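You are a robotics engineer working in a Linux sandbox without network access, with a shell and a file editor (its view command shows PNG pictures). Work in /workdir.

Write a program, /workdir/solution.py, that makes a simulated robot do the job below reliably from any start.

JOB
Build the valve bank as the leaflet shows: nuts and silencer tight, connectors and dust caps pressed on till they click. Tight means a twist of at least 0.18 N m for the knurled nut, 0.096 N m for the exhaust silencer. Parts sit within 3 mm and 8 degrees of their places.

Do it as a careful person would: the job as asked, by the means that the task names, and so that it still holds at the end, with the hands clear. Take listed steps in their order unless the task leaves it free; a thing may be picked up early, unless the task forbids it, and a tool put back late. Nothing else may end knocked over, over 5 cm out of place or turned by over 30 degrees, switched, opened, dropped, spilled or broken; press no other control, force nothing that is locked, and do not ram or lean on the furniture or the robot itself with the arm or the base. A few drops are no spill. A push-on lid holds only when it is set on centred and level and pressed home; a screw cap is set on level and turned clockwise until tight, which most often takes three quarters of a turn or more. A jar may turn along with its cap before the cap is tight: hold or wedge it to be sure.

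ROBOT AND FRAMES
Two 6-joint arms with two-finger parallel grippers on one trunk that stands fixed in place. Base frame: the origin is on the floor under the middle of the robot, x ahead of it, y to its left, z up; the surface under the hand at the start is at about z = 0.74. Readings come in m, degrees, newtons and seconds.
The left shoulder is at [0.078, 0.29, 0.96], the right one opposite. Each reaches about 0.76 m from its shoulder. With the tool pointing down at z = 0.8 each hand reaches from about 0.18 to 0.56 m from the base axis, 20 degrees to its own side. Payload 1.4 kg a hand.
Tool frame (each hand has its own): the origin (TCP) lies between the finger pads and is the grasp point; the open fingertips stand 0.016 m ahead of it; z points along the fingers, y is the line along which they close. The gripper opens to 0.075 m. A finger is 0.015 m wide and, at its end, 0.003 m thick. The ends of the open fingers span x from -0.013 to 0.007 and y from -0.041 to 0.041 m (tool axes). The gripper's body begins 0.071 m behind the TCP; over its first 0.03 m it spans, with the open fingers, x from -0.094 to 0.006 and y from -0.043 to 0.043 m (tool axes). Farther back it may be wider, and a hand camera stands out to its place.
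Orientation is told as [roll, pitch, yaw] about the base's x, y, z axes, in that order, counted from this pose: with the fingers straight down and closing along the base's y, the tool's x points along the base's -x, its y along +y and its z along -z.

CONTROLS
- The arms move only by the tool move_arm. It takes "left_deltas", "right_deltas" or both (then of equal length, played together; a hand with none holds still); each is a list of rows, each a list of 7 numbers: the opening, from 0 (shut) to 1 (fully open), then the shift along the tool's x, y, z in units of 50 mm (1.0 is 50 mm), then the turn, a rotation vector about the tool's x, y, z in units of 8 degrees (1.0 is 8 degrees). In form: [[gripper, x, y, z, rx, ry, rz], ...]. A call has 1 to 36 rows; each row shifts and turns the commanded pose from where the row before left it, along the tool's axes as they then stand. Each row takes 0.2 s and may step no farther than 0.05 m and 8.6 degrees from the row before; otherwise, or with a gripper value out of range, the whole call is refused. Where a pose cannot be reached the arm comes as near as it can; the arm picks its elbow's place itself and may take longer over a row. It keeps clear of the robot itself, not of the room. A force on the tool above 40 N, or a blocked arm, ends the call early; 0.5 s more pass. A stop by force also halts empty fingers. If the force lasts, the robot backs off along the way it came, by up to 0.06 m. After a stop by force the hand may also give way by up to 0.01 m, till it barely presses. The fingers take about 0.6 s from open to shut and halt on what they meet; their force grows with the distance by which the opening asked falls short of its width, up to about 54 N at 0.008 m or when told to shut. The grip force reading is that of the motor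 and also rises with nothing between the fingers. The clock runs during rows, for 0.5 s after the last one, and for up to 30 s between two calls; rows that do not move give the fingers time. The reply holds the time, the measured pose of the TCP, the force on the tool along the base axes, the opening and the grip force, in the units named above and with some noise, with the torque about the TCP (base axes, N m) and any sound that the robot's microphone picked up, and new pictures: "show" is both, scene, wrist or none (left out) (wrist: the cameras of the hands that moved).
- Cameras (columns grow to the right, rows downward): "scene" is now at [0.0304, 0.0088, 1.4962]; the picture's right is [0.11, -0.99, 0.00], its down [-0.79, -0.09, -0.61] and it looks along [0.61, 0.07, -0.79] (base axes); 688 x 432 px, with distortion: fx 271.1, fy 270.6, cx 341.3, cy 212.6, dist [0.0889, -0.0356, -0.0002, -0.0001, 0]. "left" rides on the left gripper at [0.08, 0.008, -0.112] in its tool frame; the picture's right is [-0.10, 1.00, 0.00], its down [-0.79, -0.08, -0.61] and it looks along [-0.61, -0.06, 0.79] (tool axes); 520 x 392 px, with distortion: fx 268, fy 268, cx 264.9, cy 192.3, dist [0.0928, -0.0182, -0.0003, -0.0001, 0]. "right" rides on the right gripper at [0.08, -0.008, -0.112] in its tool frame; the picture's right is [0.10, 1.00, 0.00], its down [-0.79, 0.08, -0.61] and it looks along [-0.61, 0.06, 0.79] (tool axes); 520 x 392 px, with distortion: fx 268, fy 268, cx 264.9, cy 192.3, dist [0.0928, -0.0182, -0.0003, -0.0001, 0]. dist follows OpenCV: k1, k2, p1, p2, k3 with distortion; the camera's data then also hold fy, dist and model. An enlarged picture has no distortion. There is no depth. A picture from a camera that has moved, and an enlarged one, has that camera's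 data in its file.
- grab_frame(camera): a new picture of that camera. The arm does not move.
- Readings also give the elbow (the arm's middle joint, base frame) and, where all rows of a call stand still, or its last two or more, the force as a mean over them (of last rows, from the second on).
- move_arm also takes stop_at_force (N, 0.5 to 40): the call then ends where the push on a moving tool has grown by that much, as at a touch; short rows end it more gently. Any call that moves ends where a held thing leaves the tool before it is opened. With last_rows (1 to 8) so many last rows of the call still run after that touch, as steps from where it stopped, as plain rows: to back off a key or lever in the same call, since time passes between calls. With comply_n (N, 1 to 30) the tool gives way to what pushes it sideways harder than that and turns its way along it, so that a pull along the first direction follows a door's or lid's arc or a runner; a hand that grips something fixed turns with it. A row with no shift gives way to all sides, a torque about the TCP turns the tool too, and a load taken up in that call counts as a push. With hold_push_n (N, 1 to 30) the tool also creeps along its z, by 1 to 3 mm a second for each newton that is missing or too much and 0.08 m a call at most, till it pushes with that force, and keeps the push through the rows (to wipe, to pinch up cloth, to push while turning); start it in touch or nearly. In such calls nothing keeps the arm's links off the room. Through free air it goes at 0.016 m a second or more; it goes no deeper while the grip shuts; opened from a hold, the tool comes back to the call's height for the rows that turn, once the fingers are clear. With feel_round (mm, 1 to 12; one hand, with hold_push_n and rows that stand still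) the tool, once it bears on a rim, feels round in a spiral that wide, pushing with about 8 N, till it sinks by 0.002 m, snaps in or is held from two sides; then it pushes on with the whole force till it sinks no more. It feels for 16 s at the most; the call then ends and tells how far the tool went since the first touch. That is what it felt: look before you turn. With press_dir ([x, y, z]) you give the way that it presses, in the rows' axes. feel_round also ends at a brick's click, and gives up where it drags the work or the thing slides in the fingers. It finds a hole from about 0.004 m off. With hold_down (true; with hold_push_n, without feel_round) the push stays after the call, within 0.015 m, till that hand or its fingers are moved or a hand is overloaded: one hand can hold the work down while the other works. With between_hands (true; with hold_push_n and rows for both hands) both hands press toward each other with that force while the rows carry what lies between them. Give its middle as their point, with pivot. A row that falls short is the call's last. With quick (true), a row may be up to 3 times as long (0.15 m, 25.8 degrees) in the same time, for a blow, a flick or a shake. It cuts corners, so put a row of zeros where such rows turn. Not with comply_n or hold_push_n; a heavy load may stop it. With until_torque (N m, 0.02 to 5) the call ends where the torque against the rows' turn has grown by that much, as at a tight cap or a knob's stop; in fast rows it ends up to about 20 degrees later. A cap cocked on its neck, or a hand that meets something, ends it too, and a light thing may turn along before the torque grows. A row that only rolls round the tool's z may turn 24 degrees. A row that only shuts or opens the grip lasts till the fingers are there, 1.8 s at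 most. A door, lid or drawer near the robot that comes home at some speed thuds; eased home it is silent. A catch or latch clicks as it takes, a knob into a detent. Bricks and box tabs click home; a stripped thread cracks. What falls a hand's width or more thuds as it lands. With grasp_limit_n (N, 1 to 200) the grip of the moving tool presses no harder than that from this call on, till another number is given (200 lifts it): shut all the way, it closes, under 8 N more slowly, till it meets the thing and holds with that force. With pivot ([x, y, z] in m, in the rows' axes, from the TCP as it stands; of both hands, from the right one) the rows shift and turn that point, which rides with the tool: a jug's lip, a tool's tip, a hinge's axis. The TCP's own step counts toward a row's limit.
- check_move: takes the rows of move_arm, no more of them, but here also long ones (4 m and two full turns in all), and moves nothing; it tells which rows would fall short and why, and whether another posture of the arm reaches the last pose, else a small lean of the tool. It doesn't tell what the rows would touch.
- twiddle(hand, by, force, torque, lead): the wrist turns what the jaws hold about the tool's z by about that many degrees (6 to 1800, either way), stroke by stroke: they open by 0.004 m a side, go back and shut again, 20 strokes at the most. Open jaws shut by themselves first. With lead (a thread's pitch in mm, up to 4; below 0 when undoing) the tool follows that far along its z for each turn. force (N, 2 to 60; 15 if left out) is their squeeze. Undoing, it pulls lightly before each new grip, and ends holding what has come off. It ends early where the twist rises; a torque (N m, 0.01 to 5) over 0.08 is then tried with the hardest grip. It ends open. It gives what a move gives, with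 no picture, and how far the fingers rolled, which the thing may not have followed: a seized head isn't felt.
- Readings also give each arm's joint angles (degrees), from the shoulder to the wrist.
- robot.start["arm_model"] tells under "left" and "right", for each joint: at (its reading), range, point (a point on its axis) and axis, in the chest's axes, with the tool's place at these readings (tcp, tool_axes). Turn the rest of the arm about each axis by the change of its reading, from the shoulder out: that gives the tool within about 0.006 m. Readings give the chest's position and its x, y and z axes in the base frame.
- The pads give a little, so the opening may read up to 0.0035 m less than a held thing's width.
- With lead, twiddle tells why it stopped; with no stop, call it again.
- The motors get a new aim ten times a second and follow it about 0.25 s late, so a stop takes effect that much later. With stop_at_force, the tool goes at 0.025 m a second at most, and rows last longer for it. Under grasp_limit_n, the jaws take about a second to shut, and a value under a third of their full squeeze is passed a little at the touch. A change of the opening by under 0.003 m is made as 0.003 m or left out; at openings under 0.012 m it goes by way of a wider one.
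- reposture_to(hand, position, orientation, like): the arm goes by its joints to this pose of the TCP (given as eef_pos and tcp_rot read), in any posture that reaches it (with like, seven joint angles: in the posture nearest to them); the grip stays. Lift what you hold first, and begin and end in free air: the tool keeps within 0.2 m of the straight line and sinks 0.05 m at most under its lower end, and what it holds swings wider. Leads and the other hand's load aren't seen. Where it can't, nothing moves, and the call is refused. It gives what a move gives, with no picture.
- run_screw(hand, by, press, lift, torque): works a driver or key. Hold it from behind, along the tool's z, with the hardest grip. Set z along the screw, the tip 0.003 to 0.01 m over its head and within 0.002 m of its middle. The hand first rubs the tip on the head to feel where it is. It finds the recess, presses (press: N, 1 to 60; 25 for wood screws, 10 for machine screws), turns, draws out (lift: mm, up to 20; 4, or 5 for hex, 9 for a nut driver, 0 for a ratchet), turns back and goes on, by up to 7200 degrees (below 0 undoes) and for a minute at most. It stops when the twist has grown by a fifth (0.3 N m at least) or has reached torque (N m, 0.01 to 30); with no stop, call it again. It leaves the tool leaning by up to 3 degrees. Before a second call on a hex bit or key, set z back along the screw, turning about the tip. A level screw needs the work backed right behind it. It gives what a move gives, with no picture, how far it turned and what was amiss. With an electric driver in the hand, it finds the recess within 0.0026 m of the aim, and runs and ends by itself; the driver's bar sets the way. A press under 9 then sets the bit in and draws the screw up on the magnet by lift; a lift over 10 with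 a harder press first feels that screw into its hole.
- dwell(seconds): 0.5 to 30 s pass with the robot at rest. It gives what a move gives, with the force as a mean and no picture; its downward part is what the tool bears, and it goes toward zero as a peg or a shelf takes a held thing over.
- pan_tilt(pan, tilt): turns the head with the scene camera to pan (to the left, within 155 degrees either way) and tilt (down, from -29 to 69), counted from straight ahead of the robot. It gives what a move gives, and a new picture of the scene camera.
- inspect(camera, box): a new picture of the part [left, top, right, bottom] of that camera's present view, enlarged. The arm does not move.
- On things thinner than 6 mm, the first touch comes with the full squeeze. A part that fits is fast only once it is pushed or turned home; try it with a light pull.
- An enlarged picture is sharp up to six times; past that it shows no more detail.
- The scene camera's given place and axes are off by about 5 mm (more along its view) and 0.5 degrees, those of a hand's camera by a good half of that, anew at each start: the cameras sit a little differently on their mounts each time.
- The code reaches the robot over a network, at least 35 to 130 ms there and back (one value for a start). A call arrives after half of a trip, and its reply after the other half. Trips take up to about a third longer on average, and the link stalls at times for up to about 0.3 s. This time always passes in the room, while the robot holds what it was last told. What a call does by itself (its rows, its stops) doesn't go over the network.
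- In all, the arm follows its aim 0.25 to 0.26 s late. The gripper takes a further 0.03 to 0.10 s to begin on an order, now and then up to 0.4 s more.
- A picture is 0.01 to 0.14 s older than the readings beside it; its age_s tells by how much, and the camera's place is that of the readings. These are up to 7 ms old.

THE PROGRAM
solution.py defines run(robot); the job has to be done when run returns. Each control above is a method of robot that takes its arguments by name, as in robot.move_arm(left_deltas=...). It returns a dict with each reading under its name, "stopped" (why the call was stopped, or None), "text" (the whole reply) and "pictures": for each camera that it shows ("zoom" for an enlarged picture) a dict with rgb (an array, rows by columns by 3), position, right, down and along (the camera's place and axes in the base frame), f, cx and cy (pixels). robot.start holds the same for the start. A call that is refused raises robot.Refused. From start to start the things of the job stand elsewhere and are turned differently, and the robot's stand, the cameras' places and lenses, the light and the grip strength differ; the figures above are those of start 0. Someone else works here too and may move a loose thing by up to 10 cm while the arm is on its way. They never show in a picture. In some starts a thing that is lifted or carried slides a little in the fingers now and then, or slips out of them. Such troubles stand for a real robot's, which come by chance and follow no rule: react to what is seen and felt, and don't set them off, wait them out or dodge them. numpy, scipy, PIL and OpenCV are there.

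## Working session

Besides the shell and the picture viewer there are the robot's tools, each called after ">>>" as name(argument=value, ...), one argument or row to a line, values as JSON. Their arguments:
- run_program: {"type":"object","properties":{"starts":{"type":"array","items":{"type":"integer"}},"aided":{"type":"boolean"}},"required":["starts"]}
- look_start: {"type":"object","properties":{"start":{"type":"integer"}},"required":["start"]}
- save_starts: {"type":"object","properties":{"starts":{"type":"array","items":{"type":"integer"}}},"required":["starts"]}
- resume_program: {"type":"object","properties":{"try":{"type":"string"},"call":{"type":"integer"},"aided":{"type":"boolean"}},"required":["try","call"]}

Start 0 reads:
clock: 0.0
left_eef_pos: [0.3017, 0.144, 1.0044]
left_tcp_rot: [0.2, -0.2, -0.2]
left_contact_force: [-0.1, 0.9, -0.2]
left_ft_torque: [0.0, -0.02, 0.03]
left_grip_width: 0.075
left_grip_force: 0.1
left_joint angles: [28.8, 11.9, 0.0, 85.8, 82.2, 90.2, 28.6]
left_elbow: [0.125, 0.264, 1.2179]
right_eef_pos: [0.2652, -0.4558, 1.0005]
right_tcp_rot: [-0.9, -0.1, -0.4]
right_contact_force: [1.2, 1.0, -0.3]
right_ft_torque: [0.0, 0.06, -0.01]
right_grip_width: 0.075
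right_grip_force: 0.0
right_joint angles: [-31.7, 4.4, 0.0, 95.3, 79.8, 90.7, -31.3]
right_elbow: [0.094, -0.321, 1.223]
chest position: [0.0002, 0.0001, 0.9599]
chest axes: [[1.0, -0.0002, 0.0], [0.0002, 1.0, 0.0], [0.0, 0.0, 1.0]]
head pan, tilt: [6.6, 52.3]
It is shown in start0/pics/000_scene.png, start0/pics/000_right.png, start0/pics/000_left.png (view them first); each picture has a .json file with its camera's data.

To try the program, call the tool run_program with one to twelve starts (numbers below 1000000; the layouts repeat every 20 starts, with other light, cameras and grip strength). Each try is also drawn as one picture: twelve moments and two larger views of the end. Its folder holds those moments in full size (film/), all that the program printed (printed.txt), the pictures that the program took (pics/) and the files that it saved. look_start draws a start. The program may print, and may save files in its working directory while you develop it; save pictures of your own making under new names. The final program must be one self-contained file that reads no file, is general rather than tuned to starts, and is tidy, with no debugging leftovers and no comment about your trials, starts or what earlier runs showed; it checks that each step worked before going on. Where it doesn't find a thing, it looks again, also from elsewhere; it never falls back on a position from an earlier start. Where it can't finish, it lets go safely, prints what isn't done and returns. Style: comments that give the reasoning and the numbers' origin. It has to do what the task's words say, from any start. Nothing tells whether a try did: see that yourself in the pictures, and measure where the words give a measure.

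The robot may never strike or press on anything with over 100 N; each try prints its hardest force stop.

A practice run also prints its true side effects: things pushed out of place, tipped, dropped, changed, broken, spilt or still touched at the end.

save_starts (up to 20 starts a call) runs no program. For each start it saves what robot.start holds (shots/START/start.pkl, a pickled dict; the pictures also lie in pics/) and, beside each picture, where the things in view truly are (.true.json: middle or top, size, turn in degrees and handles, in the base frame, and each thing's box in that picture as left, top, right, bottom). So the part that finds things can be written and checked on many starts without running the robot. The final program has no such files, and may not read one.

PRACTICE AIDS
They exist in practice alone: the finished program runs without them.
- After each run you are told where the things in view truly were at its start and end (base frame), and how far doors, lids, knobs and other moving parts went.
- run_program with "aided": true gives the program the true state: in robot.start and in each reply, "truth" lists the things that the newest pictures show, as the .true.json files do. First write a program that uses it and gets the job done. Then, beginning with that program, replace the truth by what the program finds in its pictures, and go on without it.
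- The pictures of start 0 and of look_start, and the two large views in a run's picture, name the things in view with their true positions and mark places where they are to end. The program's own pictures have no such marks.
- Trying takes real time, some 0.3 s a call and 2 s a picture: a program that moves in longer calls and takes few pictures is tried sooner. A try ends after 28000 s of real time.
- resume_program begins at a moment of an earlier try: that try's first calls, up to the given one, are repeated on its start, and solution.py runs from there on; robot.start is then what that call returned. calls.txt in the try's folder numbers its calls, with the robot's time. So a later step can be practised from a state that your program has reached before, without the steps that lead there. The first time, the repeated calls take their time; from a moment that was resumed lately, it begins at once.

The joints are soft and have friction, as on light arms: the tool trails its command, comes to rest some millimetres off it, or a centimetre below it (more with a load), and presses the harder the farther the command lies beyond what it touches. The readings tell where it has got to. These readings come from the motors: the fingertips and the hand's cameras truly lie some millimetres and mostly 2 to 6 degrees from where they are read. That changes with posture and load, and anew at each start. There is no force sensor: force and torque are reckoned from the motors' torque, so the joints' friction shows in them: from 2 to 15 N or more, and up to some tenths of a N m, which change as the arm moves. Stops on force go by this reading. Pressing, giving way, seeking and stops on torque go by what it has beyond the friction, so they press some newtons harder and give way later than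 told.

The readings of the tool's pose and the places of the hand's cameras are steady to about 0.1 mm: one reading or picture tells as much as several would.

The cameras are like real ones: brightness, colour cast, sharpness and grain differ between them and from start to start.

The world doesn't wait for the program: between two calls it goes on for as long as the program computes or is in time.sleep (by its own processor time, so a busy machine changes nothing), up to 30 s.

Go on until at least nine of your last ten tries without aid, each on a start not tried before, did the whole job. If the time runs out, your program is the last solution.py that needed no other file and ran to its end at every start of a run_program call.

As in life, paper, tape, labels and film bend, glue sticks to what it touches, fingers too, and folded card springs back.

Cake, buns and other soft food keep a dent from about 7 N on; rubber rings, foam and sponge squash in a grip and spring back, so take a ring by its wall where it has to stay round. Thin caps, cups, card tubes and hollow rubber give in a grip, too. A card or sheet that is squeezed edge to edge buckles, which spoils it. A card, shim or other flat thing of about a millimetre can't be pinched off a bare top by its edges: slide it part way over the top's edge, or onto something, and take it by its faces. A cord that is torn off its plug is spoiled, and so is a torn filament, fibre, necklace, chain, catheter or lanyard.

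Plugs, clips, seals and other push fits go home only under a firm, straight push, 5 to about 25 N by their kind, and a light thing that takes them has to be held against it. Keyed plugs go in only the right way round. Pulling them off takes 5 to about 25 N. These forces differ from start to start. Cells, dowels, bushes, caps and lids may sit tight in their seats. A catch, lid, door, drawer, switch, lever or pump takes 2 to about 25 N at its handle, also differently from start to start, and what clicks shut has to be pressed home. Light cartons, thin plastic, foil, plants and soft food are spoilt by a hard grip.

```bash
cd /workdir; ls -laR . | head -50; cat start0/pics/*.json; nproc; free -g; python3 -c "import cv2, scipy, numpy; print(cv2.__version__, scipy.__version__, numpy.__version__)"; pip list 2>/dev/null
```

```text
.:
total 16
drwxr-xr-x  4 agent agent 4096 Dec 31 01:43 .
drwxr-xr-x 22 root  root  4096 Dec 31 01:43 ..
drwxr-xr-x  2 agent agent 4096 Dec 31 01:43 pics
drwxr-xr-x  3 agent agent 4096 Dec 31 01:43 start0

./pics:
total 8
drwxr-xr-x 2 agent agent 4096 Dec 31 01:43 .
drwxr-xr-x 4 agent agent 4096 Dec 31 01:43 ..

./start0:
total 12
drwxr-xr-x 3 agent agent 4096 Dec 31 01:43 .
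drwxr-xr-x 4 agent agent 4096 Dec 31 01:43 ..
drwxr-xr-x 2 agent agent 4096 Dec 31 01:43 pics

./start0/pics:
total 1012
drwxr-xr-x 2 agent agent   4096 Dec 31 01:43 .
drwxr-xr-x 3 agent agent   4096 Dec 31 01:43 ..
-rw-r--r-- 1 agent agent    277 Jan  1  1970 000_left.json
-rw-r--r-- 1 agent agent 275478 Jan  1  1970 000_left.png
-rw-r--r-- 1 agent agent    276 Jan  1  1970 000_right.json
-rw-r--r-- 1 agent agent 271755 Jan  1  1970 000_right.png
-rw-r--r-- 1 agent agent    277 Jan  1  1970 000_scene.json
-rw-r--r-- 1 agent agent 459878 Jan  1  1970 000_scene.png
{"position": [0.2212, 0.1516, 1.1154], "right": [0.0997, 0.9951, 0.0042], "down": [0.7846, -0.0811, 0.6147], "along": [0.612, -0.058, -0.7887], "f": 268.0, "cx": 264.9, "cy": 192.3, "fy": 268.0, "dist": [0.0928, -0.0182, -0.0003, -0.0001, 0], "model": "radial", "age_s": 0.042}{"position": [0.1851, -0.4621, 1.1119], "right": [-0.0915, 0.9958, -0.0143], "down": [0.786, 0.081, 0.6129], "along": [0.6114, 0.0449, -0.79], "f": 268.0, "cx": 264.9, "cy": 192.3, "fy": 268.0, "dist": [0.0928, -0.0182, -0.0003, -0.0001, 0], "model": "radial", "age_s": 0.048}{"position": [0.0304, 0.0088, 1.4962], "right": [0.1147, -0.9934, 0.0], "down": [-0.7864, -0.0908, -0.611], "along": [0.6069, 0.0701, -0.7917], "f": 271.1, "cx": 341.3, "cy": 212.6, "fy": 270.6, "dist": [0.0889, -0.0356, -0.0002, -0.0001, 0], "model": "radial", "age_s": 0.048}2
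               total        used        free      shared  buff/cache   available
Mem:               3           0           3           0           0           3
Swap:              0           0           0
4.12.0 1.16.1 2.3.5
```

View /workdir/start0/pics/000_scene.png

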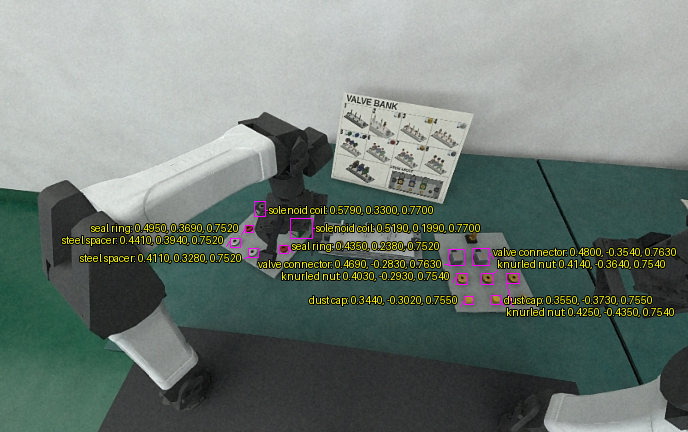

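View /workdir/start0/pics/000_right.png

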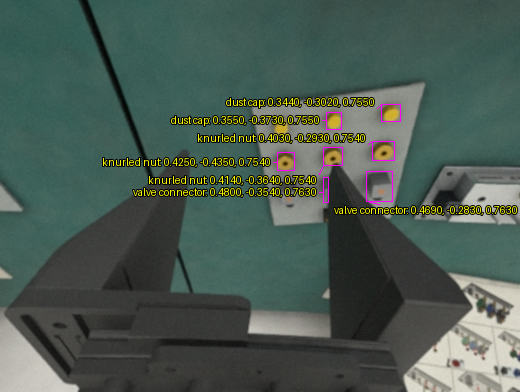

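View /workdir/start0/pics/000_left.png

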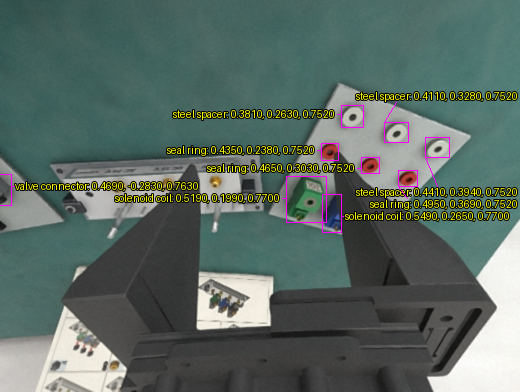

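>>> save_starts(
  starts=[0,1,2,3,4,5,6,7,8,9,10,11,12,13,14,15,16,17,18,19],
)

```text
shots/0: start.pkl, pics/000_scene.true.json, pics/000_right.true.json, pics/000_left.true.json
shots/1: start.pkl, pics/000_scene.true.json, pics/000_right.true.json, pics/000_left.true.json
shots/2: start.pkl, pics/000_scene.true.json, pics/000_right.true.json, pics/000_left.true.json
shots/3: start.pkl, pics/000_scene.true.json, pics/000_right.true.json, pics/000_left.true.json
shots/4: start.pkl, pics/000_scene.true.json, pics/000_right.true.json, pics/000_left.true.json
shots/5: start.pkl, pics/000_scene.true.json, pics/000_right.true.json, pics/000_left.true.json
shots/6: start.pkl, pics/000_scene.true.json, pics/000_right.true.json, pics/000_left.true.json
shots/7: start.pkl, pics/000_scene.true.json, pics/000_right.true.json, pics/000_left.true.json
shots/8: start.pkl, pics/000_scene.true.json, pics/000_right.true.json, pics/000_left.true.json
shots/9: start.pkl, pics/000_scene.true.json, pics/000_right.true.json, pics/000_left.true.json
shots/10: start.pkl, pics/000_scene.true.json, pics/000_right.true.json, pics/000_left.true.json
shots/11: start.pkl, pics/000_scene.true.json, pics/000_right.true.json, pics/000_left.true.json
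shots/12: start.pkl, pics/000_scene.true.json, pics/000_right.true.json, pics/000_left.true.json
shots/13: start.pkl, pics/000_scene.true.json, pics/000_right.true.json, pics/000_left.true.json
shots/14: start.pkl, pics/000_scene.true.json, pics/000_right.true.json, pics/000_left.true.json
shots/15: start.pkl, pics/000_scene.true.json, pics/000_right.true.json, pics/000_left.true.json
shots/16: start.pkl, pics/000_scene.true.json, pics/000_right.true.json, pics/000_left.true.json
shots/17: start.pkl, pics/000_scene.true.json, pics/000_right.true.json, pics/000_left.true.json
shots/18: start.pkl, pics/000_scene.true.json, pics/000_right.true.json, pics/000_left.true.json
shots/19: start.pkl, pics/000_scene.true.json, pics/000_right.true.json, pics/000_left.true.json
```

```bash
cd /workdir; ls -R shots | head -40; cat shots/0/pics/*.true.json; python3 -c "
import pickle
d=pickle.load(open('shots/0/start.pkl','rb'))
for k,v in d.items():
    if k=='pictures':
        for c,p in v.items(): print(c,{kk:(vv if kk!='rgb' else vv.shape) for kk,vv in p.items()})
    else: print(k,':',v)
"
```

```text
shots:
0
1
10
11
12
13
14
15
16
17
18
19
2
3
4
5
6
7
8
9

shots/0:
pics
start.pkl

shots/0/pics:
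000_left.json
000_left.png
000_left.true.json
000_right.json
000_right.png
000_right.true.json
000_scene.json
000_scene.png
000_scene.true.json

shots/1:
pics
start.pkl
{"time_s": 0.0, "things": [{"name": "steel spacer", "centre": [0.441, 0.394, 0.752], "size": [0.028, 0.028, 0.009], "yaw": -115.0, "tilt": 0, "foot_top_z": [0.748, 0.757], "box": [425, 137, 449, 157]}, {"name": "seal ring", "centre": [0.495, 0.369, 0.752], "size": [0.025, 0.025, 0.008], "yaw": -115.0, "tilt": 0, "foot_top_z": [0.748, 0.756], "box": [398, 170, 417, 186]}, {"name": "solenoid coil", "centre": [0.579, 0.33, 0.77], "size": [0.036, 0.07, 0.044], "yaw": -115.0, "tilt": 0, "foot_top_z": [0.748, 0.792]}, {"name": "steel spacer", "centre": [0.411, 0.328, 0.752], "size": [0.028, 0.028, 0.009], "yaw": -115.0, "tilt": 0, "foot_top_z": [0.748, 0.757], "box": [384, 122, 408, 142]}, {"name": "seal ring", "centre": [0.465, 0.303, 0.752], "size": [0.025, 0.025, 0.008], "yaw": -115.0, "tilt": 0, "foot_top_z": [0.748, 0.756], "box": [361, 157, 379, 173]}, {"name": "solenoid coil", "centre": [0.549, 0.265, 0.77], "size": [0.036, 0.07, 0.044], "yaw": -115.0, "tilt": 0, "foot_top_z": [0.748, 0.792], "box": [322, 194, 341, 232]}, {"name": "steel spacer", "centre": [0.381, 0.263, 0.752], "size": [0.028, 0.028, 0.009], "yaw": -115.0, "tilt": 0, "foot_top_z": [0.748, 0.757], "box": [341, 105, 363, 127]}, {"name": "seal ring", "centre": [0.435, 0.238, 0.752], "size": [0.025, 0.025, 0.008], "yaw": -115.0, "tilt": 0, "foot_top_z": [0.748, 0.756], "box": [321, 143, 338, 160]}, {"name": "solenoid coil", "centre": [0.519, 0.199, 0.77], "size": [0.036, 0.07, 0.044], "yaw": -115.0, "tilt": 0, "foot_top_z": [0.748, 0.792], "box": [286, 176, 326, 222]}, {"name": "knurled nut", "centre": [0.403, -0.293, 0.754], "size": [0.026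, 0.026, 0.013], "yaw": -81.0, "tilt": 0, "foot_top_z": [0.748, 0.761]}, {"name": "valve connector", "centre": [0.469, -0.283, 0.763], "size": [0.028, 0.041, 0.03], "yaw": -81.0, "tilt": 0, "foot_top_z": [0.748, 0.778], "box": [-8, 174, 11, 205]}, {"name": "dust cap", "centre": [0.344, -0.302, 0.755], "size": [0.018, 0.018, 0.014], "yaw": -81.0, "tilt": 0, "foot_top_z": [0.748, 0.762]}, {"name": "knurled nut", "centre": [0.414, -0.364, 0.754], "size": [0.026, 0.026, 0.013], "yaw": -81.0, "tilt": 0, "foot_top_z": [0.748, 0.761]}, {"name": "valve connector", "centre": [0.48, -0.354, 0.763], "size": [0.028, 0.041, 0.03], "yaw": -81.0, "tilt": 0, "foot_top_z": [0.748, 0.778]}, {"name": "dust cap", "centre": [0.355, -0.373, 0.755], "size": [0.018, 0.018, 0.014], "yaw": -81.0, "tilt": 0, "foot_top_z": [0.748, 0.762]}, {"name": "knurled nut", "centre": [0.425, -0.435, 0.754], "size": [0.026, 0.026, 0.013], "yaw": -81.0, "tilt": 0, "foot_top_z": [0.748, 0.761]}]}{"time_s": 0.0, "things": [{"name": "steel spacer", "centre": [0.441, 0.394, 0.752], "size": [0.028, 0.028, 0.009], "yaw": -115.0, "tilt": 0, "foot_top_z": [0.748, 0.757]}, {"name": "seal ring", "centre": [0.495, 0.369, 0.752], "size": [0.025, 0.025, 0.008], "yaw": -115.0, "tilt": 0, "foot_top_z": [0.748, 0.756]}, {"name": "solenoid coil", "centre": [0.579, 0.33, 0.77], "size": [0.036, 0.07, 0.044], "yaw": -115.0, "tilt": 0, "foot_top_z": [0.748, 0.792]}, {"name": "steel spacer", "centre": [0.411, 0.328, 0.752], "size": [0.028, 0.028, 0.009], "yaw": -115.0, "tilt": 0, "foot_top_z": [0.748, 0.757]}, {"name": "seal ring", "centre": [0.465, 0.303, 0.752], "size": [0.025, 0.025, 0.008], "yaw": -115.0, "tilt": 0, "foot_top_z": [0.748, 0.756]}, {"name": "solenoid coil", "centre": [0.549, 0.265, 0.77], "size": [0.036, 0.07, 0.044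], "yaw": -115.0, "tilt": 0, "foot_top_z": [0.748, 0.792]}, {"name": "steel spacer", "centre": [0.381, 0.263, 0.752], "size": [0.028, 0.028, 0.009], "yaw": -115.0, "tilt": 0, "foot_top_z": [0.748, 0.757]}, {"name": "seal ring", "centre": [0.435, 0.238, 0.752], "size": [0.025, 0.025, 0.008], "yaw": -115.0, "tilt": 0, "foot_top_z": [0.748, 0.756]}, {"name": "solenoid coil", "centre": [0.519, 0.199, 0.77], "size": [0.036, 0.07, 0.044], "yaw": -115.0, "tilt": 0, "foot_top_z": [0.748, 0.792]}, {"name": "knurled nut", "centre": [0.403, -0.293, 0.754], "size": [0.026, 0.026, 0.013], "yaw": -81.0, "tilt": 0, "foot_top_z": [0.748, 0.761], "box": [372, 141, 394, 160]}, {"name": "valve connector", "centre": [0.469, -0.283, 0.763], "size": [0.028, 0.041, 0.03], "yaw": -81.0, "tilt": 0, "foot_top_z": [0.748, 0.778], "box": [366, 171, 392, 201]}, {"name": "dust cap", "centre": [0.344, -0.302, 0.755], "size": [0.018, 0.018, 0.014], "yaw": -81.0, "tilt": 0, "foot_top_z": [0.748, 0.762], "box": [381, 104, 400, 121]}, {"name": "knurled nut", "centre": [0.414, -0.364, 0.754], "size": [0.026, 0.026, 0.013], "yaw": -81.0, "tilt": 0, "foot_top_z": [0.748, 0.761], "box": [323, 147, 342, 165]}, {"name": "valve connector", "centre": [0.48, -0.354, 0.763], "size": [0.028, 0.041, 0.03], "yaw": -81.0, "tilt": 0, "foot_top_z": [0.748, 0.778], "box": [323, 177, 328, 202]}, {"name": "dust cap", "centre": [0.355, -0.373, 0.755], "size": [0.018, 0.018, 0.014], "yaw": -81.0, "tilt": 0, "foot_top_z": [0.748, 0.762], "box": [326, 112, 341, 129]}, {"name": "knurled nut", "centre": [0.425, -0.435, 0.754], "size": [0.026, 0.026, 0.013], "yaw": -81.0, "tilt": 0, "foot_top_z": [0.748, 0.761], "box": [277, 152, 294, 170]}]}{"time_s": 0.0, "things": [{"name": "steel spacer", "centre": [0.441, 0.394, 0.752], "size":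 [0.028, 0.028, 0.009], "yaw": -115.0, "tilt": 0, "foot_top_z": [0.748, 0.757], "box": [230, 238, 240, 247]}, {"name": "seal ring", "centre": [0.495, 0.369, 0.752], "size": [0.025, 0.025, 0.008], "yaw": -115.0, "tilt": 0, "foot_top_z": [0.748, 0.756], "box": [245, 225, 253, 232]}, {"name": "solenoid coil", "centre": [0.579, 0.33, 0.77], "size": [0.036, 0.07, 0.044], "yaw": -115.0, "tilt": 0, "foot_top_z": [0.748, 0.792], "box": [254, 201, 265, 216]}, {"name": "steel spacer", "centre": [0.411, 0.328, 0.752], "size": [0.028, 0.028, 0.009], "yaw": -115.0, "tilt": 0, "foot_top_z": [0.748, 0.757], "box": [248, 248, 258, 257]}, {"name": "seal ring", "centre": [0.465, 0.303, 0.752], "size": [0.025, 0.025, 0.008], "yaw": -115.0, "tilt": 0, "foot_top_z": [0.748, 0.756]}, {"name": "solenoid coil", "centre": [0.549, 0.265, 0.77], "size": [0.036, 0.07, 0.044], "yaw": -115.0, "tilt": 0, "foot_top_z": [0.748, 0.792]}, {"name": "steel spacer", "centre": [0.381, 0.263, 0.752], "size": [0.028, 0.028, 0.009], "yaw": -115.0, "tilt": 0, "foot_top_z": [0.748, 0.757]}, {"name": "seal ring", "centre": [0.435, 0.238, 0.752], "size": [0.025, 0.025, 0.008], "yaw": -115.0, "tilt": 0, "foot_top_z": [0.748, 0.756], "box": [279, 245, 288, 253]}, {"name": "solenoid coil", "centre": [0.519, 0.199, 0.77], "size": [0.036, 0.07, 0.044], "yaw": -115.0, "tilt": 0, "foot_top_z": [0.748, 0.792], "box": [290, 218, 312, 238]}, {"name": "knurled nut", "centre": [0.403, -0.293, 0.754], "size": [0.026, 0.026, 0.013], "yaw": -81.0, "tilt": 0, "foot_top_z": [0.748, 0.761], "box": [456, 273, 467, 284]}, {"name": "valve connector", "centre": [0.469, -0.283, 0.763], "size": [0.028, 0.041, 0.03], "yaw": -81.0, "tilt": 0, "foot_top_z": [0.748, 0.778], "box": [448, 249, 464, 265]}, {"name": "dust cap", "centre": [0.344, -0.302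, 0.755], "size": [0.018, 0.018, 0.014], "yaw": -81.0, "tilt": 0, "foot_top_z": [0.748, 0.762], "box": [464, 296, 473, 304]}, {"name": "knurled nut", "centre": [0.414, -0.364, 0.754], "size": [0.026, 0.026, 0.013], "yaw": -81.0, "tilt": 0, "foot_top_z": [0.748, 0.761], "box": [481, 273, 493, 284]}, {"name": "valve connector", "centre": [0.48, -0.354, 0.763], "size": [0.028, 0.041, 0.03], "yaw": -81.0, "tilt": 0, "foot_top_z": [0.748, 0.778], "box": [472, 248, 489, 265]}, {"name": "dust cap", "centre": [0.355, -0.373, 0.755], "size": [0.018, 0.018, 0.014], "yaw": -81.0, "tilt": 0, "foot_top_z": [0.748, 0.762], "box": [491, 295, 500, 304]}, {"name": "knurled nut", "centre": [0.425, -0.435, 0.754], "size": [0.026, 0.026, 0.013], "yaw": -81.0, "tilt": 0, "foot_top_z": [0.748, 0.761], "box": [506, 273, 519, 283]}]}stopped : None
text : clock: 0.0
left_eef_pos: [0.3017, 0.144, 1.0044]
left_tcp_rot: [0.2, -0.2, -0.2]
left_contact_force: [-0.1, 0.9, -0.2]
left_ft_torque: [0.0, -0.02, 0.03]
left_grip_width: 0.075
left_grip_force: 0.1
left_joint angles: [28.8, 11.9, 0.0, 85.8, 82.2, 90.2, 28.6]
left_elbow: [0.125, 0.264, 1.2179]
right_eef_pos: [0.2652, -0.4558, 1.0005]
right_tcp_rot: [-0.9, -0.1, -0.4]
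right_contact_force: [1.2, 1.0, -0.3]
right_ft_torque: [0.0, 0.06, -0.01]
right_grip_width: 0.075
right_grip_force: 0.0
right_joint angles: [-31.7, 4.4, 0.0, 95.3, 79.8, 90.7, -31.3]
right_elbow: [0.094, -0.321, 1.223]
chest position: [0.0002, 0.0001, 0.9599]
chest axes: [[1.0, -0.0002, 0.0], [0.0002, 1.0, 0.0], [0.0, 0.0, 1.0]]
head pan, tilt: [6.6, 52.3]
clock : 0.0
left_eef_pos : [0.3017, 0.144, 1.0044]
left_tcp_rot : [0.2, -0.2, -0.2]
left_contact_force : [-0.1, 0.9, -0.2]
left_ft_torque : [0.0, -0.02, 0.03]
left_grip_width : 0.075
left_grip_force : 0.1
left_joint angles : [28.8, 11.9, 0.0, 85.8, 82.2, 90.2, 28.6]
left_elbow : [0.125, 0.264, 1.2179]
right_eef_pos : [0.2652, -0.4558, 1.0005]
right_tcp_rot : [-0.9, -0.1, -0.4]
right_contact_force : [1.2, 1.0, -0.3]
right_ft_torque : [0.0, 0.06, -0.01]
right_grip_width : 0.075
right_grip_force : 0.0
right_joint angles : [-31.7, 4.4, 0.0, 95.3, 79.8, 90.7, -31.3]
right_elbow : [0.094, -0.321, 1.223]
chest position : [0.0002, 0.0001, 0.9599]
chest axes : [[1.0, -0.0002, 0.0], [0.0002, 1.0, 0.0], [0.0, 0.0, 1.0]]
head pan, tilt : [6.6, 52.3]
scene {'position': array([0.0304, 0.0088, 1.4962]), 'right': array([ 0.1147, -0.9934,  0.    ]), 'down': array([-0.7864, -0.0908, -0.611 ]), 'along': array([ 0.6069,  0.0701, -0.7917]), 'f': 271.1, 'cx': 341.3, 'cy': 212.6, 'fy': 270.6, 'dist': array([ 0.0889, -0.0356, -0.0002, -0.0001,  0.    ]), 'model': 'radial', 'age_s': 0.048, 'rgb': (432, 688, 3)}
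right {'position': array([ 0.1851, -0.4621,  1.1119]), 'right': array([-0.0915,  0.9958, -0.0143]), 'down': array([0.786 , 0.081 , 0.6129]), 'along': array([ 0.6114,  0.0449, -0.79  ]), 'f': 268.0, 'cx': 264.9, 'cy': 192.3, 'fy': 268.0, 'dist': array([ 0.0928, -0.0182, -0.0003, -0.0001,  0.    ]), 'model': 'radial', 'age_s': 0.048, 'rgb': (392, 520, 3)}
left {'position': array([0.2212, 0.1516, 1.1154]), 'right': array([0.0997, 0.9951, 0.0042]), 'down': array([ 0.7846, -0.0811,  0.6147]), 'along': array([ 0.612 , -0.058 , -0.7887]), 'f': 268.0, 'cx': 264.9, 'cy': 192.3, 'fy': 268.0, 'dist': array([ 0.0928, -0.0182, -0.0003, -0.0001,  0.    ]), 'model': 'radial', 'age_s': 0.042, 'rgb': (392, 520, 3)}
arm_model : {'left': {'at': [28.76, 11.91, 0.0, 85.84, 82.18, 90.22, 28.62], 'range': [[-148.0, 173.0], [-88.0, 118.0], [0.0, 0.0], [2.0, 175.0], [-88.0, 88.0], [2.0, 178.0], [-118.0, 118.0]], 'point': [[0.06, 0.3, -0.0409], [0.0775, 0.2904, 0.0], [0.0775, 0.2904, 0.0], [0.1253, 0.2642, 0.2583], [0.3452, 0.1435, 0.2847], [0.3799, 0.1244, 0.2108], [0.3454, 0.1435, 0.1754]], 'axis': [[0.0, 0.0, -1.0], [0.4811, 0.8767, 0.0], [0.0, 0.0, 0.0], [0.4811, 0.8767, 0.0], [0.4811, 0.8767, 0.0], [0.8767, -0.4811, 0.0013], [-0.003, -0.0027, 1.0]], 'slides': [False, False, False, False, False, False, False], 'tcp': [0.3018, 0.144, 0.0443], 'tool_axes': [[-1.0, 0.0025, -0.003], [0.0025, 1.0, 0.0027], [0.003, 0.0027, -1.0]]}, 'right': {'at': [-31.66, 4.38, 0.0, 95.33, 79.75, 90.68, -31.29], 'range': [[-148.0, 173.0], [-88.0, 118.0], [0.0, 0.0], [2.0, 175.0], [-88.0, 88.0], [2.0, 178.0], [-118.0, 118.0]], 'point': [[0.06, -0.3, -0.0409], [0.077, -0.3105, 0.0], [0.077, -0.3105, 0.0], [0.0942, -0.3211, 0.2632], [0.3084, -0.4531, 0.2811], [0.3426, -0.4742, 0.2074], [0.309, -0.454, 0.1718]], 'axis':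 [[0.0, 0.0, 1.0], [0.5248, 0.8512, 0.0], [0.0, 0.0, 0.0], [0.5248, 0.8512, 0.0], [0.5248, 0.8512, 0.0], [-0.8512, 0.5248, -0.0094], [0.0018, -0.0151, -0.9999]], 'slides': [False, False, False, False, False, False, False], 'tcp': [0.2652, -0.4557, 0.0407], 'tool_axes': [[-1.0, 0.0065, -0.0019], [0.0065, 0.9999, -0.0151], [0.0018, -0.0151, -0.9999]]}}
```

```bash
cd /workdir; mkdir -p tmp; python3 -c "
import cv2,numpy as np
ims=[cv2.imread(f'shots/{i}/pics/000_scene.png') for i in range(20)]
for k in range(2):
    rows=[np.hstack([im[60:380,100:620] for im in ims[k*10+r*3:min(k*10+10,k*10+r*3+3)]]+[np.zeros((320,520,3),np.uint8)]*(2 if r==3 else 0)) for r in range(4)]
    cv2.imwrite(f'tmp/sc{k}.png',np.vstack(rows))
"
cat > solution.py <<'E'
import numpy as np
def run(robot):
    r = robot.inspect(camera="scene", box=[325, 85, 485, 210])
    r = robot.inspect(camera="scene", box=[335, 88, 415, 150])
    r = robot.inspect(camera="scene", box=[400, 100, 480, 160])
    r = robot.inspect(camera="scene", box=[325, 130, 405, 192])
    r = robot.inspect(camera="scene", box=[385, 145, 465, 207])
    r = robot.inspect(camera="scene", box=[310, 200, 430, 280])
    print(r["text"])
    print(r["pictures"]["zoom"]["rgb"].shape, {k:v for k,v in r["pictures"]["zoom"].items() if k!="rgb"})
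    for t in robot.start["truth"]: print(t)
E
```

```text
(no output)
```

>>> run_program(
  starts=[0],
  aided=true,
)

```text
start 0: the program ran to its end; ended at 0 s after 6 calls; force stops 0; side effects: none; picture: runs/002_start0/film.png
truly, at the start (base frame, m): steel spacer middle [0.441, 0.394, 0.752], turned -115.0 degrees; seal ring middle [0.495, 0.369, 0.752], turned -115.0 degrees; solenoid coil middle [0.579, 0.33, 0.77], turned -115.0 degrees; steel spacer middle [0.411, 0.328, 0.752], turned -115.0 degrees; seal ring middle [0.465, 0.303, 0.752], turned -115.0 degrees; solenoid coil middle [0.549, 0.265, 0.77], turned -115.0 degrees; steel spacer middle [0.381, 0.263, 0.752], turned -115.0 degrees; seal ring middle [0.435, 0.238, 0.752], turned -115.0 degrees; solenoid coil middle [0.519, 0.199, 0.77], turned -115.0 degrees; knurled nut middle [0.403, -0.293, 0.754], turned -81.0 degrees; valve connector middle [0.469, -0.283, 0.763], turned -81.0 degrees; dust cap middle [0.344, -0.302, 0.755], turned -81.0 degrees; knurled nut middle [0.414, -0.364, 0.754], turned -81.0 degrees; valve connector middle [0.48, -0.354, 0.763], turned -81.0 degrees; dust cap middle [0.355, -0.373, 0.755], turned -81.0 degrees; knurled nut middle [0.425, -0.435, 0.754], turned -81.0 degrees
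truly, at the end (base frame, m): steel spacer middle [0.441, 0.394, 0.752], turned -115.0 degrees; seal ring middle [0.495, 0.369, 0.752], turned -115.0 degrees; solenoid coil middle [0.579, 0.33, 0.77], turned -115.0 degrees; steel spacer middle [0.411, 0.328, 0.752], turned -115.0 degrees; seal ring middle [0.465, 0.303, 0.752], turned -115.0 degrees; solenoid coil middle [0.549, 0.265, 0.77], turned -115.0 degrees; steel spacer middle [0.381, 0.263, 0.752], turned -115.0 degrees; seal ring middle [0.435, 0.238, 0.752], turned -115.0 degrees; solenoid coil middle [0.519, 0.199, 0.77], turned -115.0 degrees; knurled nut middle [0.403, -0.293, 0.754], turned -81.0 degrees; valve connector middle [0.469, -0.283, 0.763], turned -81.0 degrees; dust cap middle [0.344, -0.302, 0.755], turned -81.0 degrees; knurled nut middle [0.414, -0.364, 0.754], turned -81.0 degrees; valve connector middle [0.48, -0.354, 0.763], turned -81.0 degrees; dust cap middle [0.355, -0.373, 0.755], turned -81.0 degrees; knurled nut middle [0.425, -0.435, 0.754], turned -81.0 degrees
8, 1.4962]), 'right': array([ 0.1149, -0.9934,  0.    ]), 'down': array([-0.7864, -0.091 , -0.611 ]), 'along': array([ 0.6069,  0.0702, -0.7917]), 'f': 1472.5, 'cx': 190.1, 'cy': 68.4, 'age_s': 0.044}
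{'name': 'steel spacer', 'centre': [0.441, 0.394, 0.752], 'size': [0.028, 0.028, 0.009], 'yaw': -115.0, 'tilt': 0, 'foot_top_z': [0.748, 0.757]}
{'name': 'seal ring', 'centre': [0.495, 0.369, 0.752], 'size': [0.025, 0.025, 0.008], 'yaw': -115.0, 'tilt': 0, 'foot_top_z': [0.748, 0.756]}
{'name': 'solenoid coil', 'centre': [0.579, 0.33, 0.77], 'size': [0.036, 0.07, 0.044], 'yaw': -115.0, 'tilt': 0, 'foot_top_z': [0.748, 0.792]}
{'name': 'steel spacer', 'centre': [0.411, 0.328, 0.752], 'size': [0.028, 0.028, 0.009], 'yaw': -115.0, 'tilt': 0, 'foot_top_z': [0.748, 0.757]}
{'name': 'seal ring', 'centre': [0.465, 0.303, 0.752], 'size': [0.025, 0.025, 0.008], 'yaw': -115.0, 'tilt': 0, 'foot_top_z': [0.748, 0.756]}
{'name': 'solenoid coil', 'centre': [0.549, 0.265, 0.77], 'size': [0.036, 0.07, 0.044], 'yaw': -115.0, 'tilt': 0, 'foot_top_z': [0.748, 0.792]}
{'name': 'steel spacer', 'centre': [0.381, 0.263, 0.752], 'size': [0.028, 0.028, 0.009], 'yaw': -115.0, 'tilt': 0, 'foot_top_z': [0.748, 0.757]}
{'name': 'seal ring', 'centre': [0.435, 0.238, 0.752], 'size': [0.025, 0.025, 0.008], 'yaw': -115.0, 'tilt': 0, 'foot_top_z': [0.748, 0.756]}
{'name': 'solenoid coil', 'centre': [0.519, 0.199, 0.77], 'size': [0.036, 0.07, 0.044], 'yaw': -115.0, 'tilt': 0, 'foot_top_z': [0.748, 0.792]}
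{'name': 'knurled nut', 'centre': [0.403, -0.293, 0.754], 'size': [0.026, 0.026, 0.013], 'yaw': -81.0, 'tilt': 0, 'foot_top_z': [0.748, 0.761]}
{'name': 'valve connector', 'centre': [0.469, -0.283, 0.763], 'size': [0.028, 0.041, 0.03], 'yaw': -81.0, 'tilt': 0, 'foot_top_z': [0.748, 0.778]}
{'name': 'dust cap', 'centre': [0.344, -0.302, 0.755], 'size': [0.018, 0.018, 0.014], 'yaw': -81.0, 'tilt': 0, 'foot_top_z': [0.748, 0.762]}
{'name': 'knurled nut', 'centre': [0.414, -0.364, 0.754], 'size': [0.026, 0.026, 0.013], 'yaw': -81.0, 'tilt': 0, 'foot_top_z': [0.748, 0.761]}
{'name': 'valve connector', 'centre': [0.48, -0.354, 0.763], 'size': [0.028, 0.041, 0.03], 'yaw': -81.0, 'tilt': 0, 'foot_top_z': [0.748, 0.778]}
{'name': 'dust cap', 'centre': [0.355, -0.373, 0.755], 'size': [0.018, 0.018, 0.014], 'yaw': -81.0, 'tilt': 0, 'foot_top_z': [0.748, 0.762]}
{'name': 'knurled nut', 'centre': [0.425, -0.435, 0.754], 'size': [0.026, 0.026, 0.013], 'yaw': -81.0, 'tilt': 0, 'foot_top_z': [0.748, 0.761]}
```

View /workdir/tmp/sc0.png

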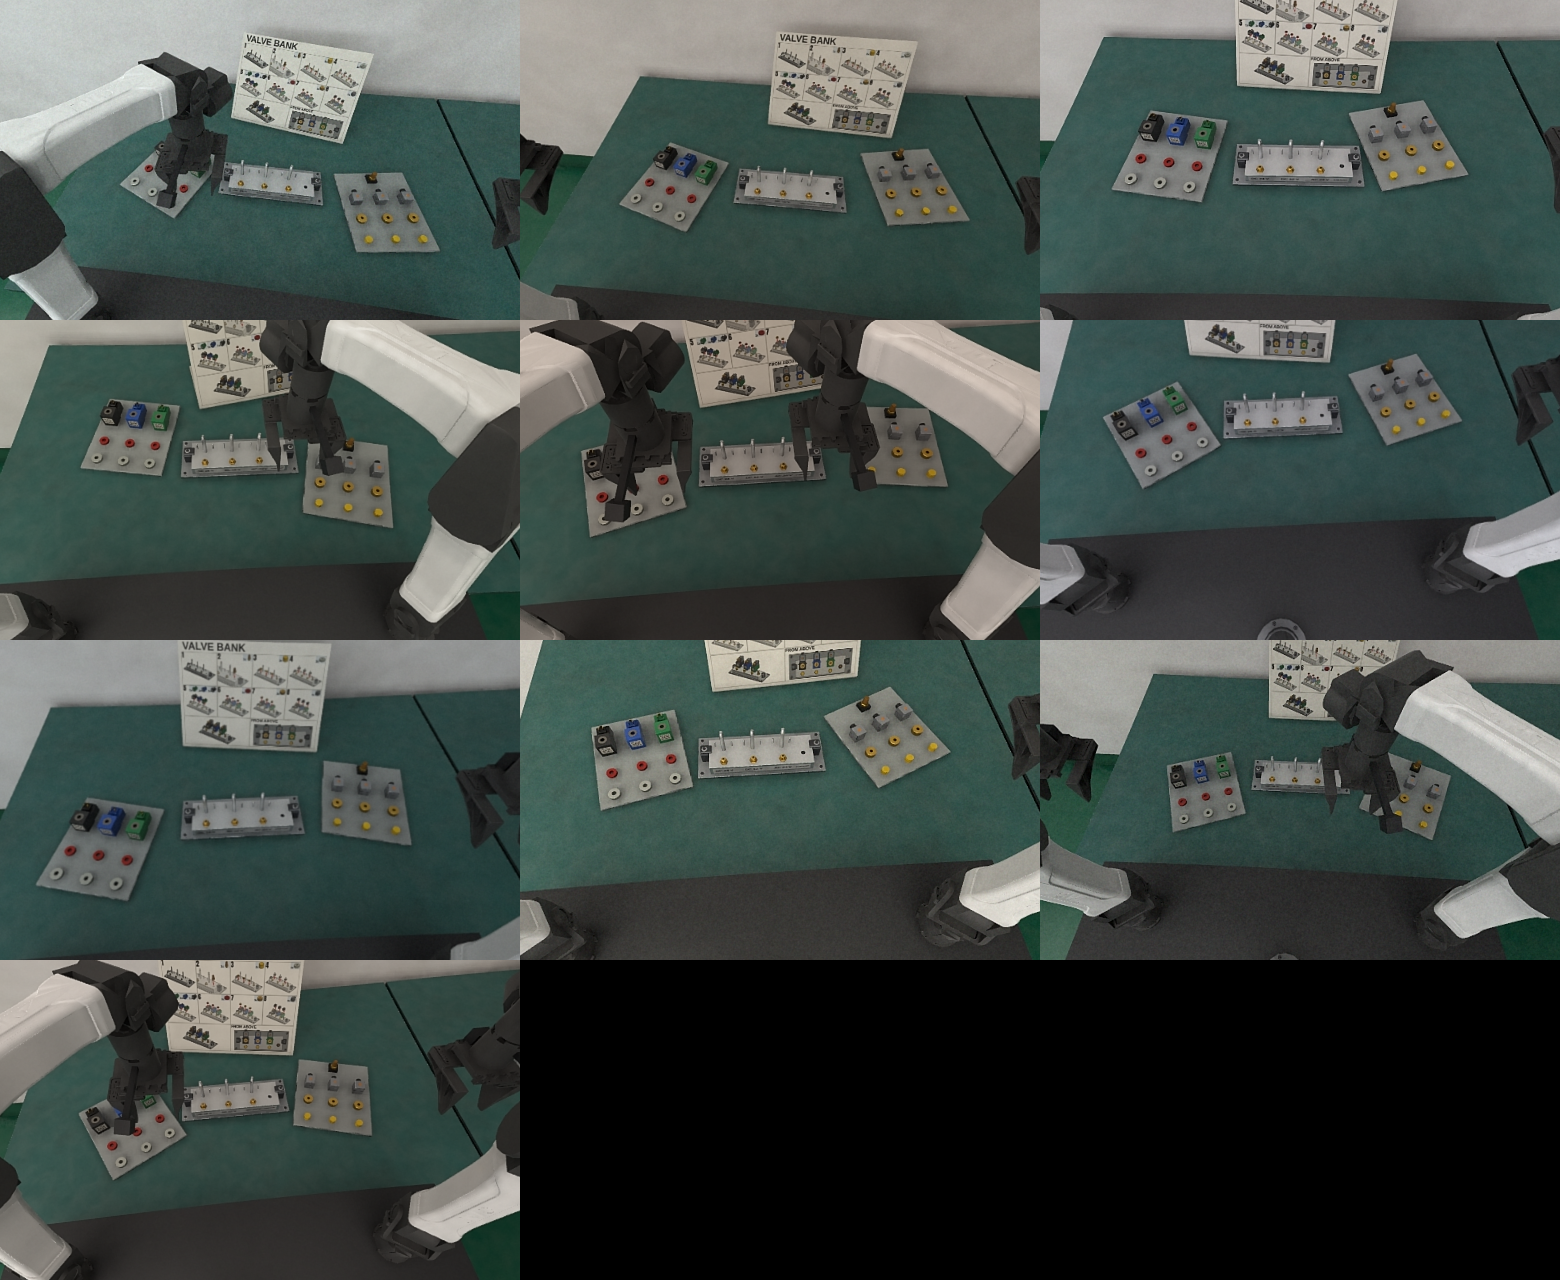

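```bash
cd /workdir; ls -R runs/002_start0; cat runs/002_start0/calls.txt; cat runs/002_start0/pics/001*.json
```

```text
runs/002_start0:
calls.txt
film
film.png
pics
printed.txt
solution.py

runs/002_start0/film:
00_0s.png
01_0s.png
02_0s.png
03_0s.png
04_0s.png
05_0s.png
06_0s.png
07_0s.png
08_0s.png
09_0s.png
10_0s.png
11_0s.png

runs/002_start0/pics:
000_left.json
000_left.png
000_right.json
000_right.png
000_scene.json
000_scene.png
001_zoom.json
001_zoom.png
002_zoom.json
002_zoom.png
003_zoom.json
003_zoom.png
004_zoom.json
004_zoom.png
005_zoom.json
005_zoom.png
006_zoom.json
006_zoom.png
1 0.1 s inspect
2 0.1 s inspect
3 0.2 s inspect
4 0.2 s inspect
5 0.3 s inspect
6 0.3 s inspect
{"position": [0.0304, 0.0088, 1.4962], "right": [0.1149, -0.9934, 0.0], "down": [-0.7864, -0.091, -0.611], "along": [0.6069, 0.0702, -0.7917], "f": 954.9, "cx": 124.8, "cy": 442.1, "age_s": 0.041}
```

View /workdir/runs/002_start0/film.png

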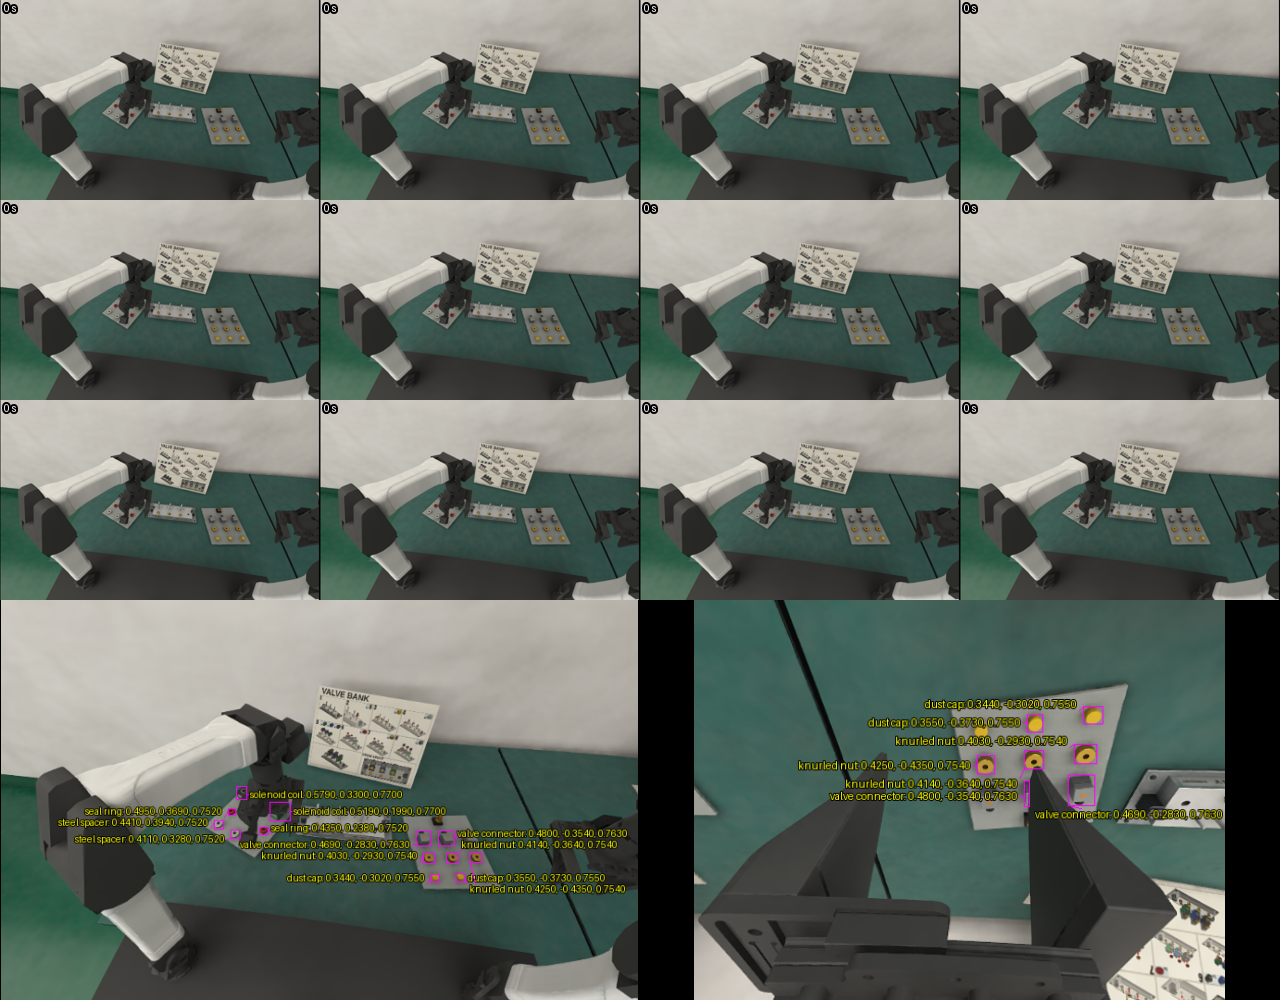

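```bash
cd /workdir; python3 -c "
import cv2,numpy as np
ims=[cv2.imread(f'runs/002_start0/pics/00{i}_zoom.png') for i in range(1,7)]
print([im.shape for im in ims])
def f(im):
    o=np.zeros((440,690,3),np.uint8); o[:im.shape[0],:im.shape[1]]=im[:440,:690]; return o
ims=[f(i) for i in ims]
cv2.imwrite('tmp/a.png',np.vstack([np.hstack(ims[i:i+2]) for i in (0,2,4)]))
"
```

```text
[(433, 688, 3), (433, 688, 3), (433, 688, 3), (433, 688, 3), (433, 688, 3), (433, 688, 3)]
```

View /workdir/tmp/a.png

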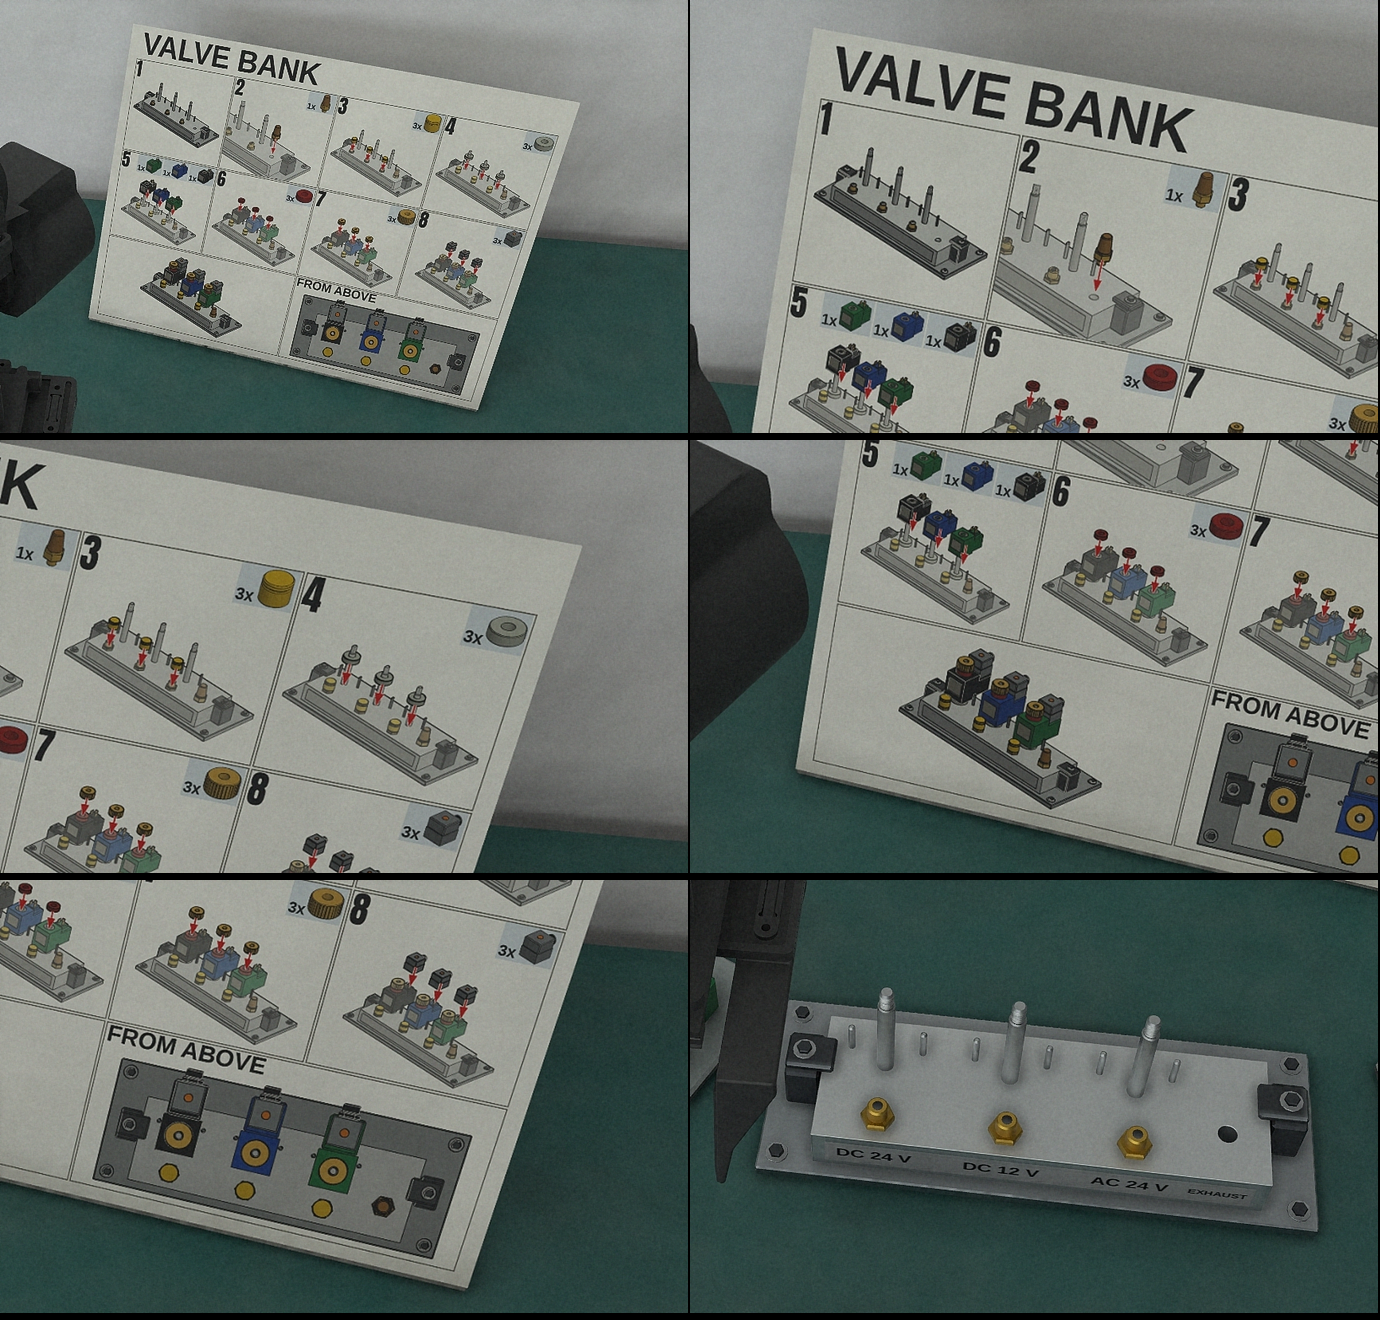

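```bash
cd /workdir; cat > solution.py <<'E'
import numpy as np
def run(robot):
    for t in robot.start["truth"]: print(t)
    for box in ([205,160,335,270],[220,165,320,215],[210,205,320,265],[440,150,570,260],[445,155,545,210],[455,200,570,255],[325,190,400,250],[390,190,465,250]):
        r = robot.inspect(camera="scene", box=[box[0]-30,box[1],box[2]-30,box[3]])
    r = robot.pan_tilt(pan=0, tilt=35)
    print(r["text"])
E
```

```text
(no output)
```

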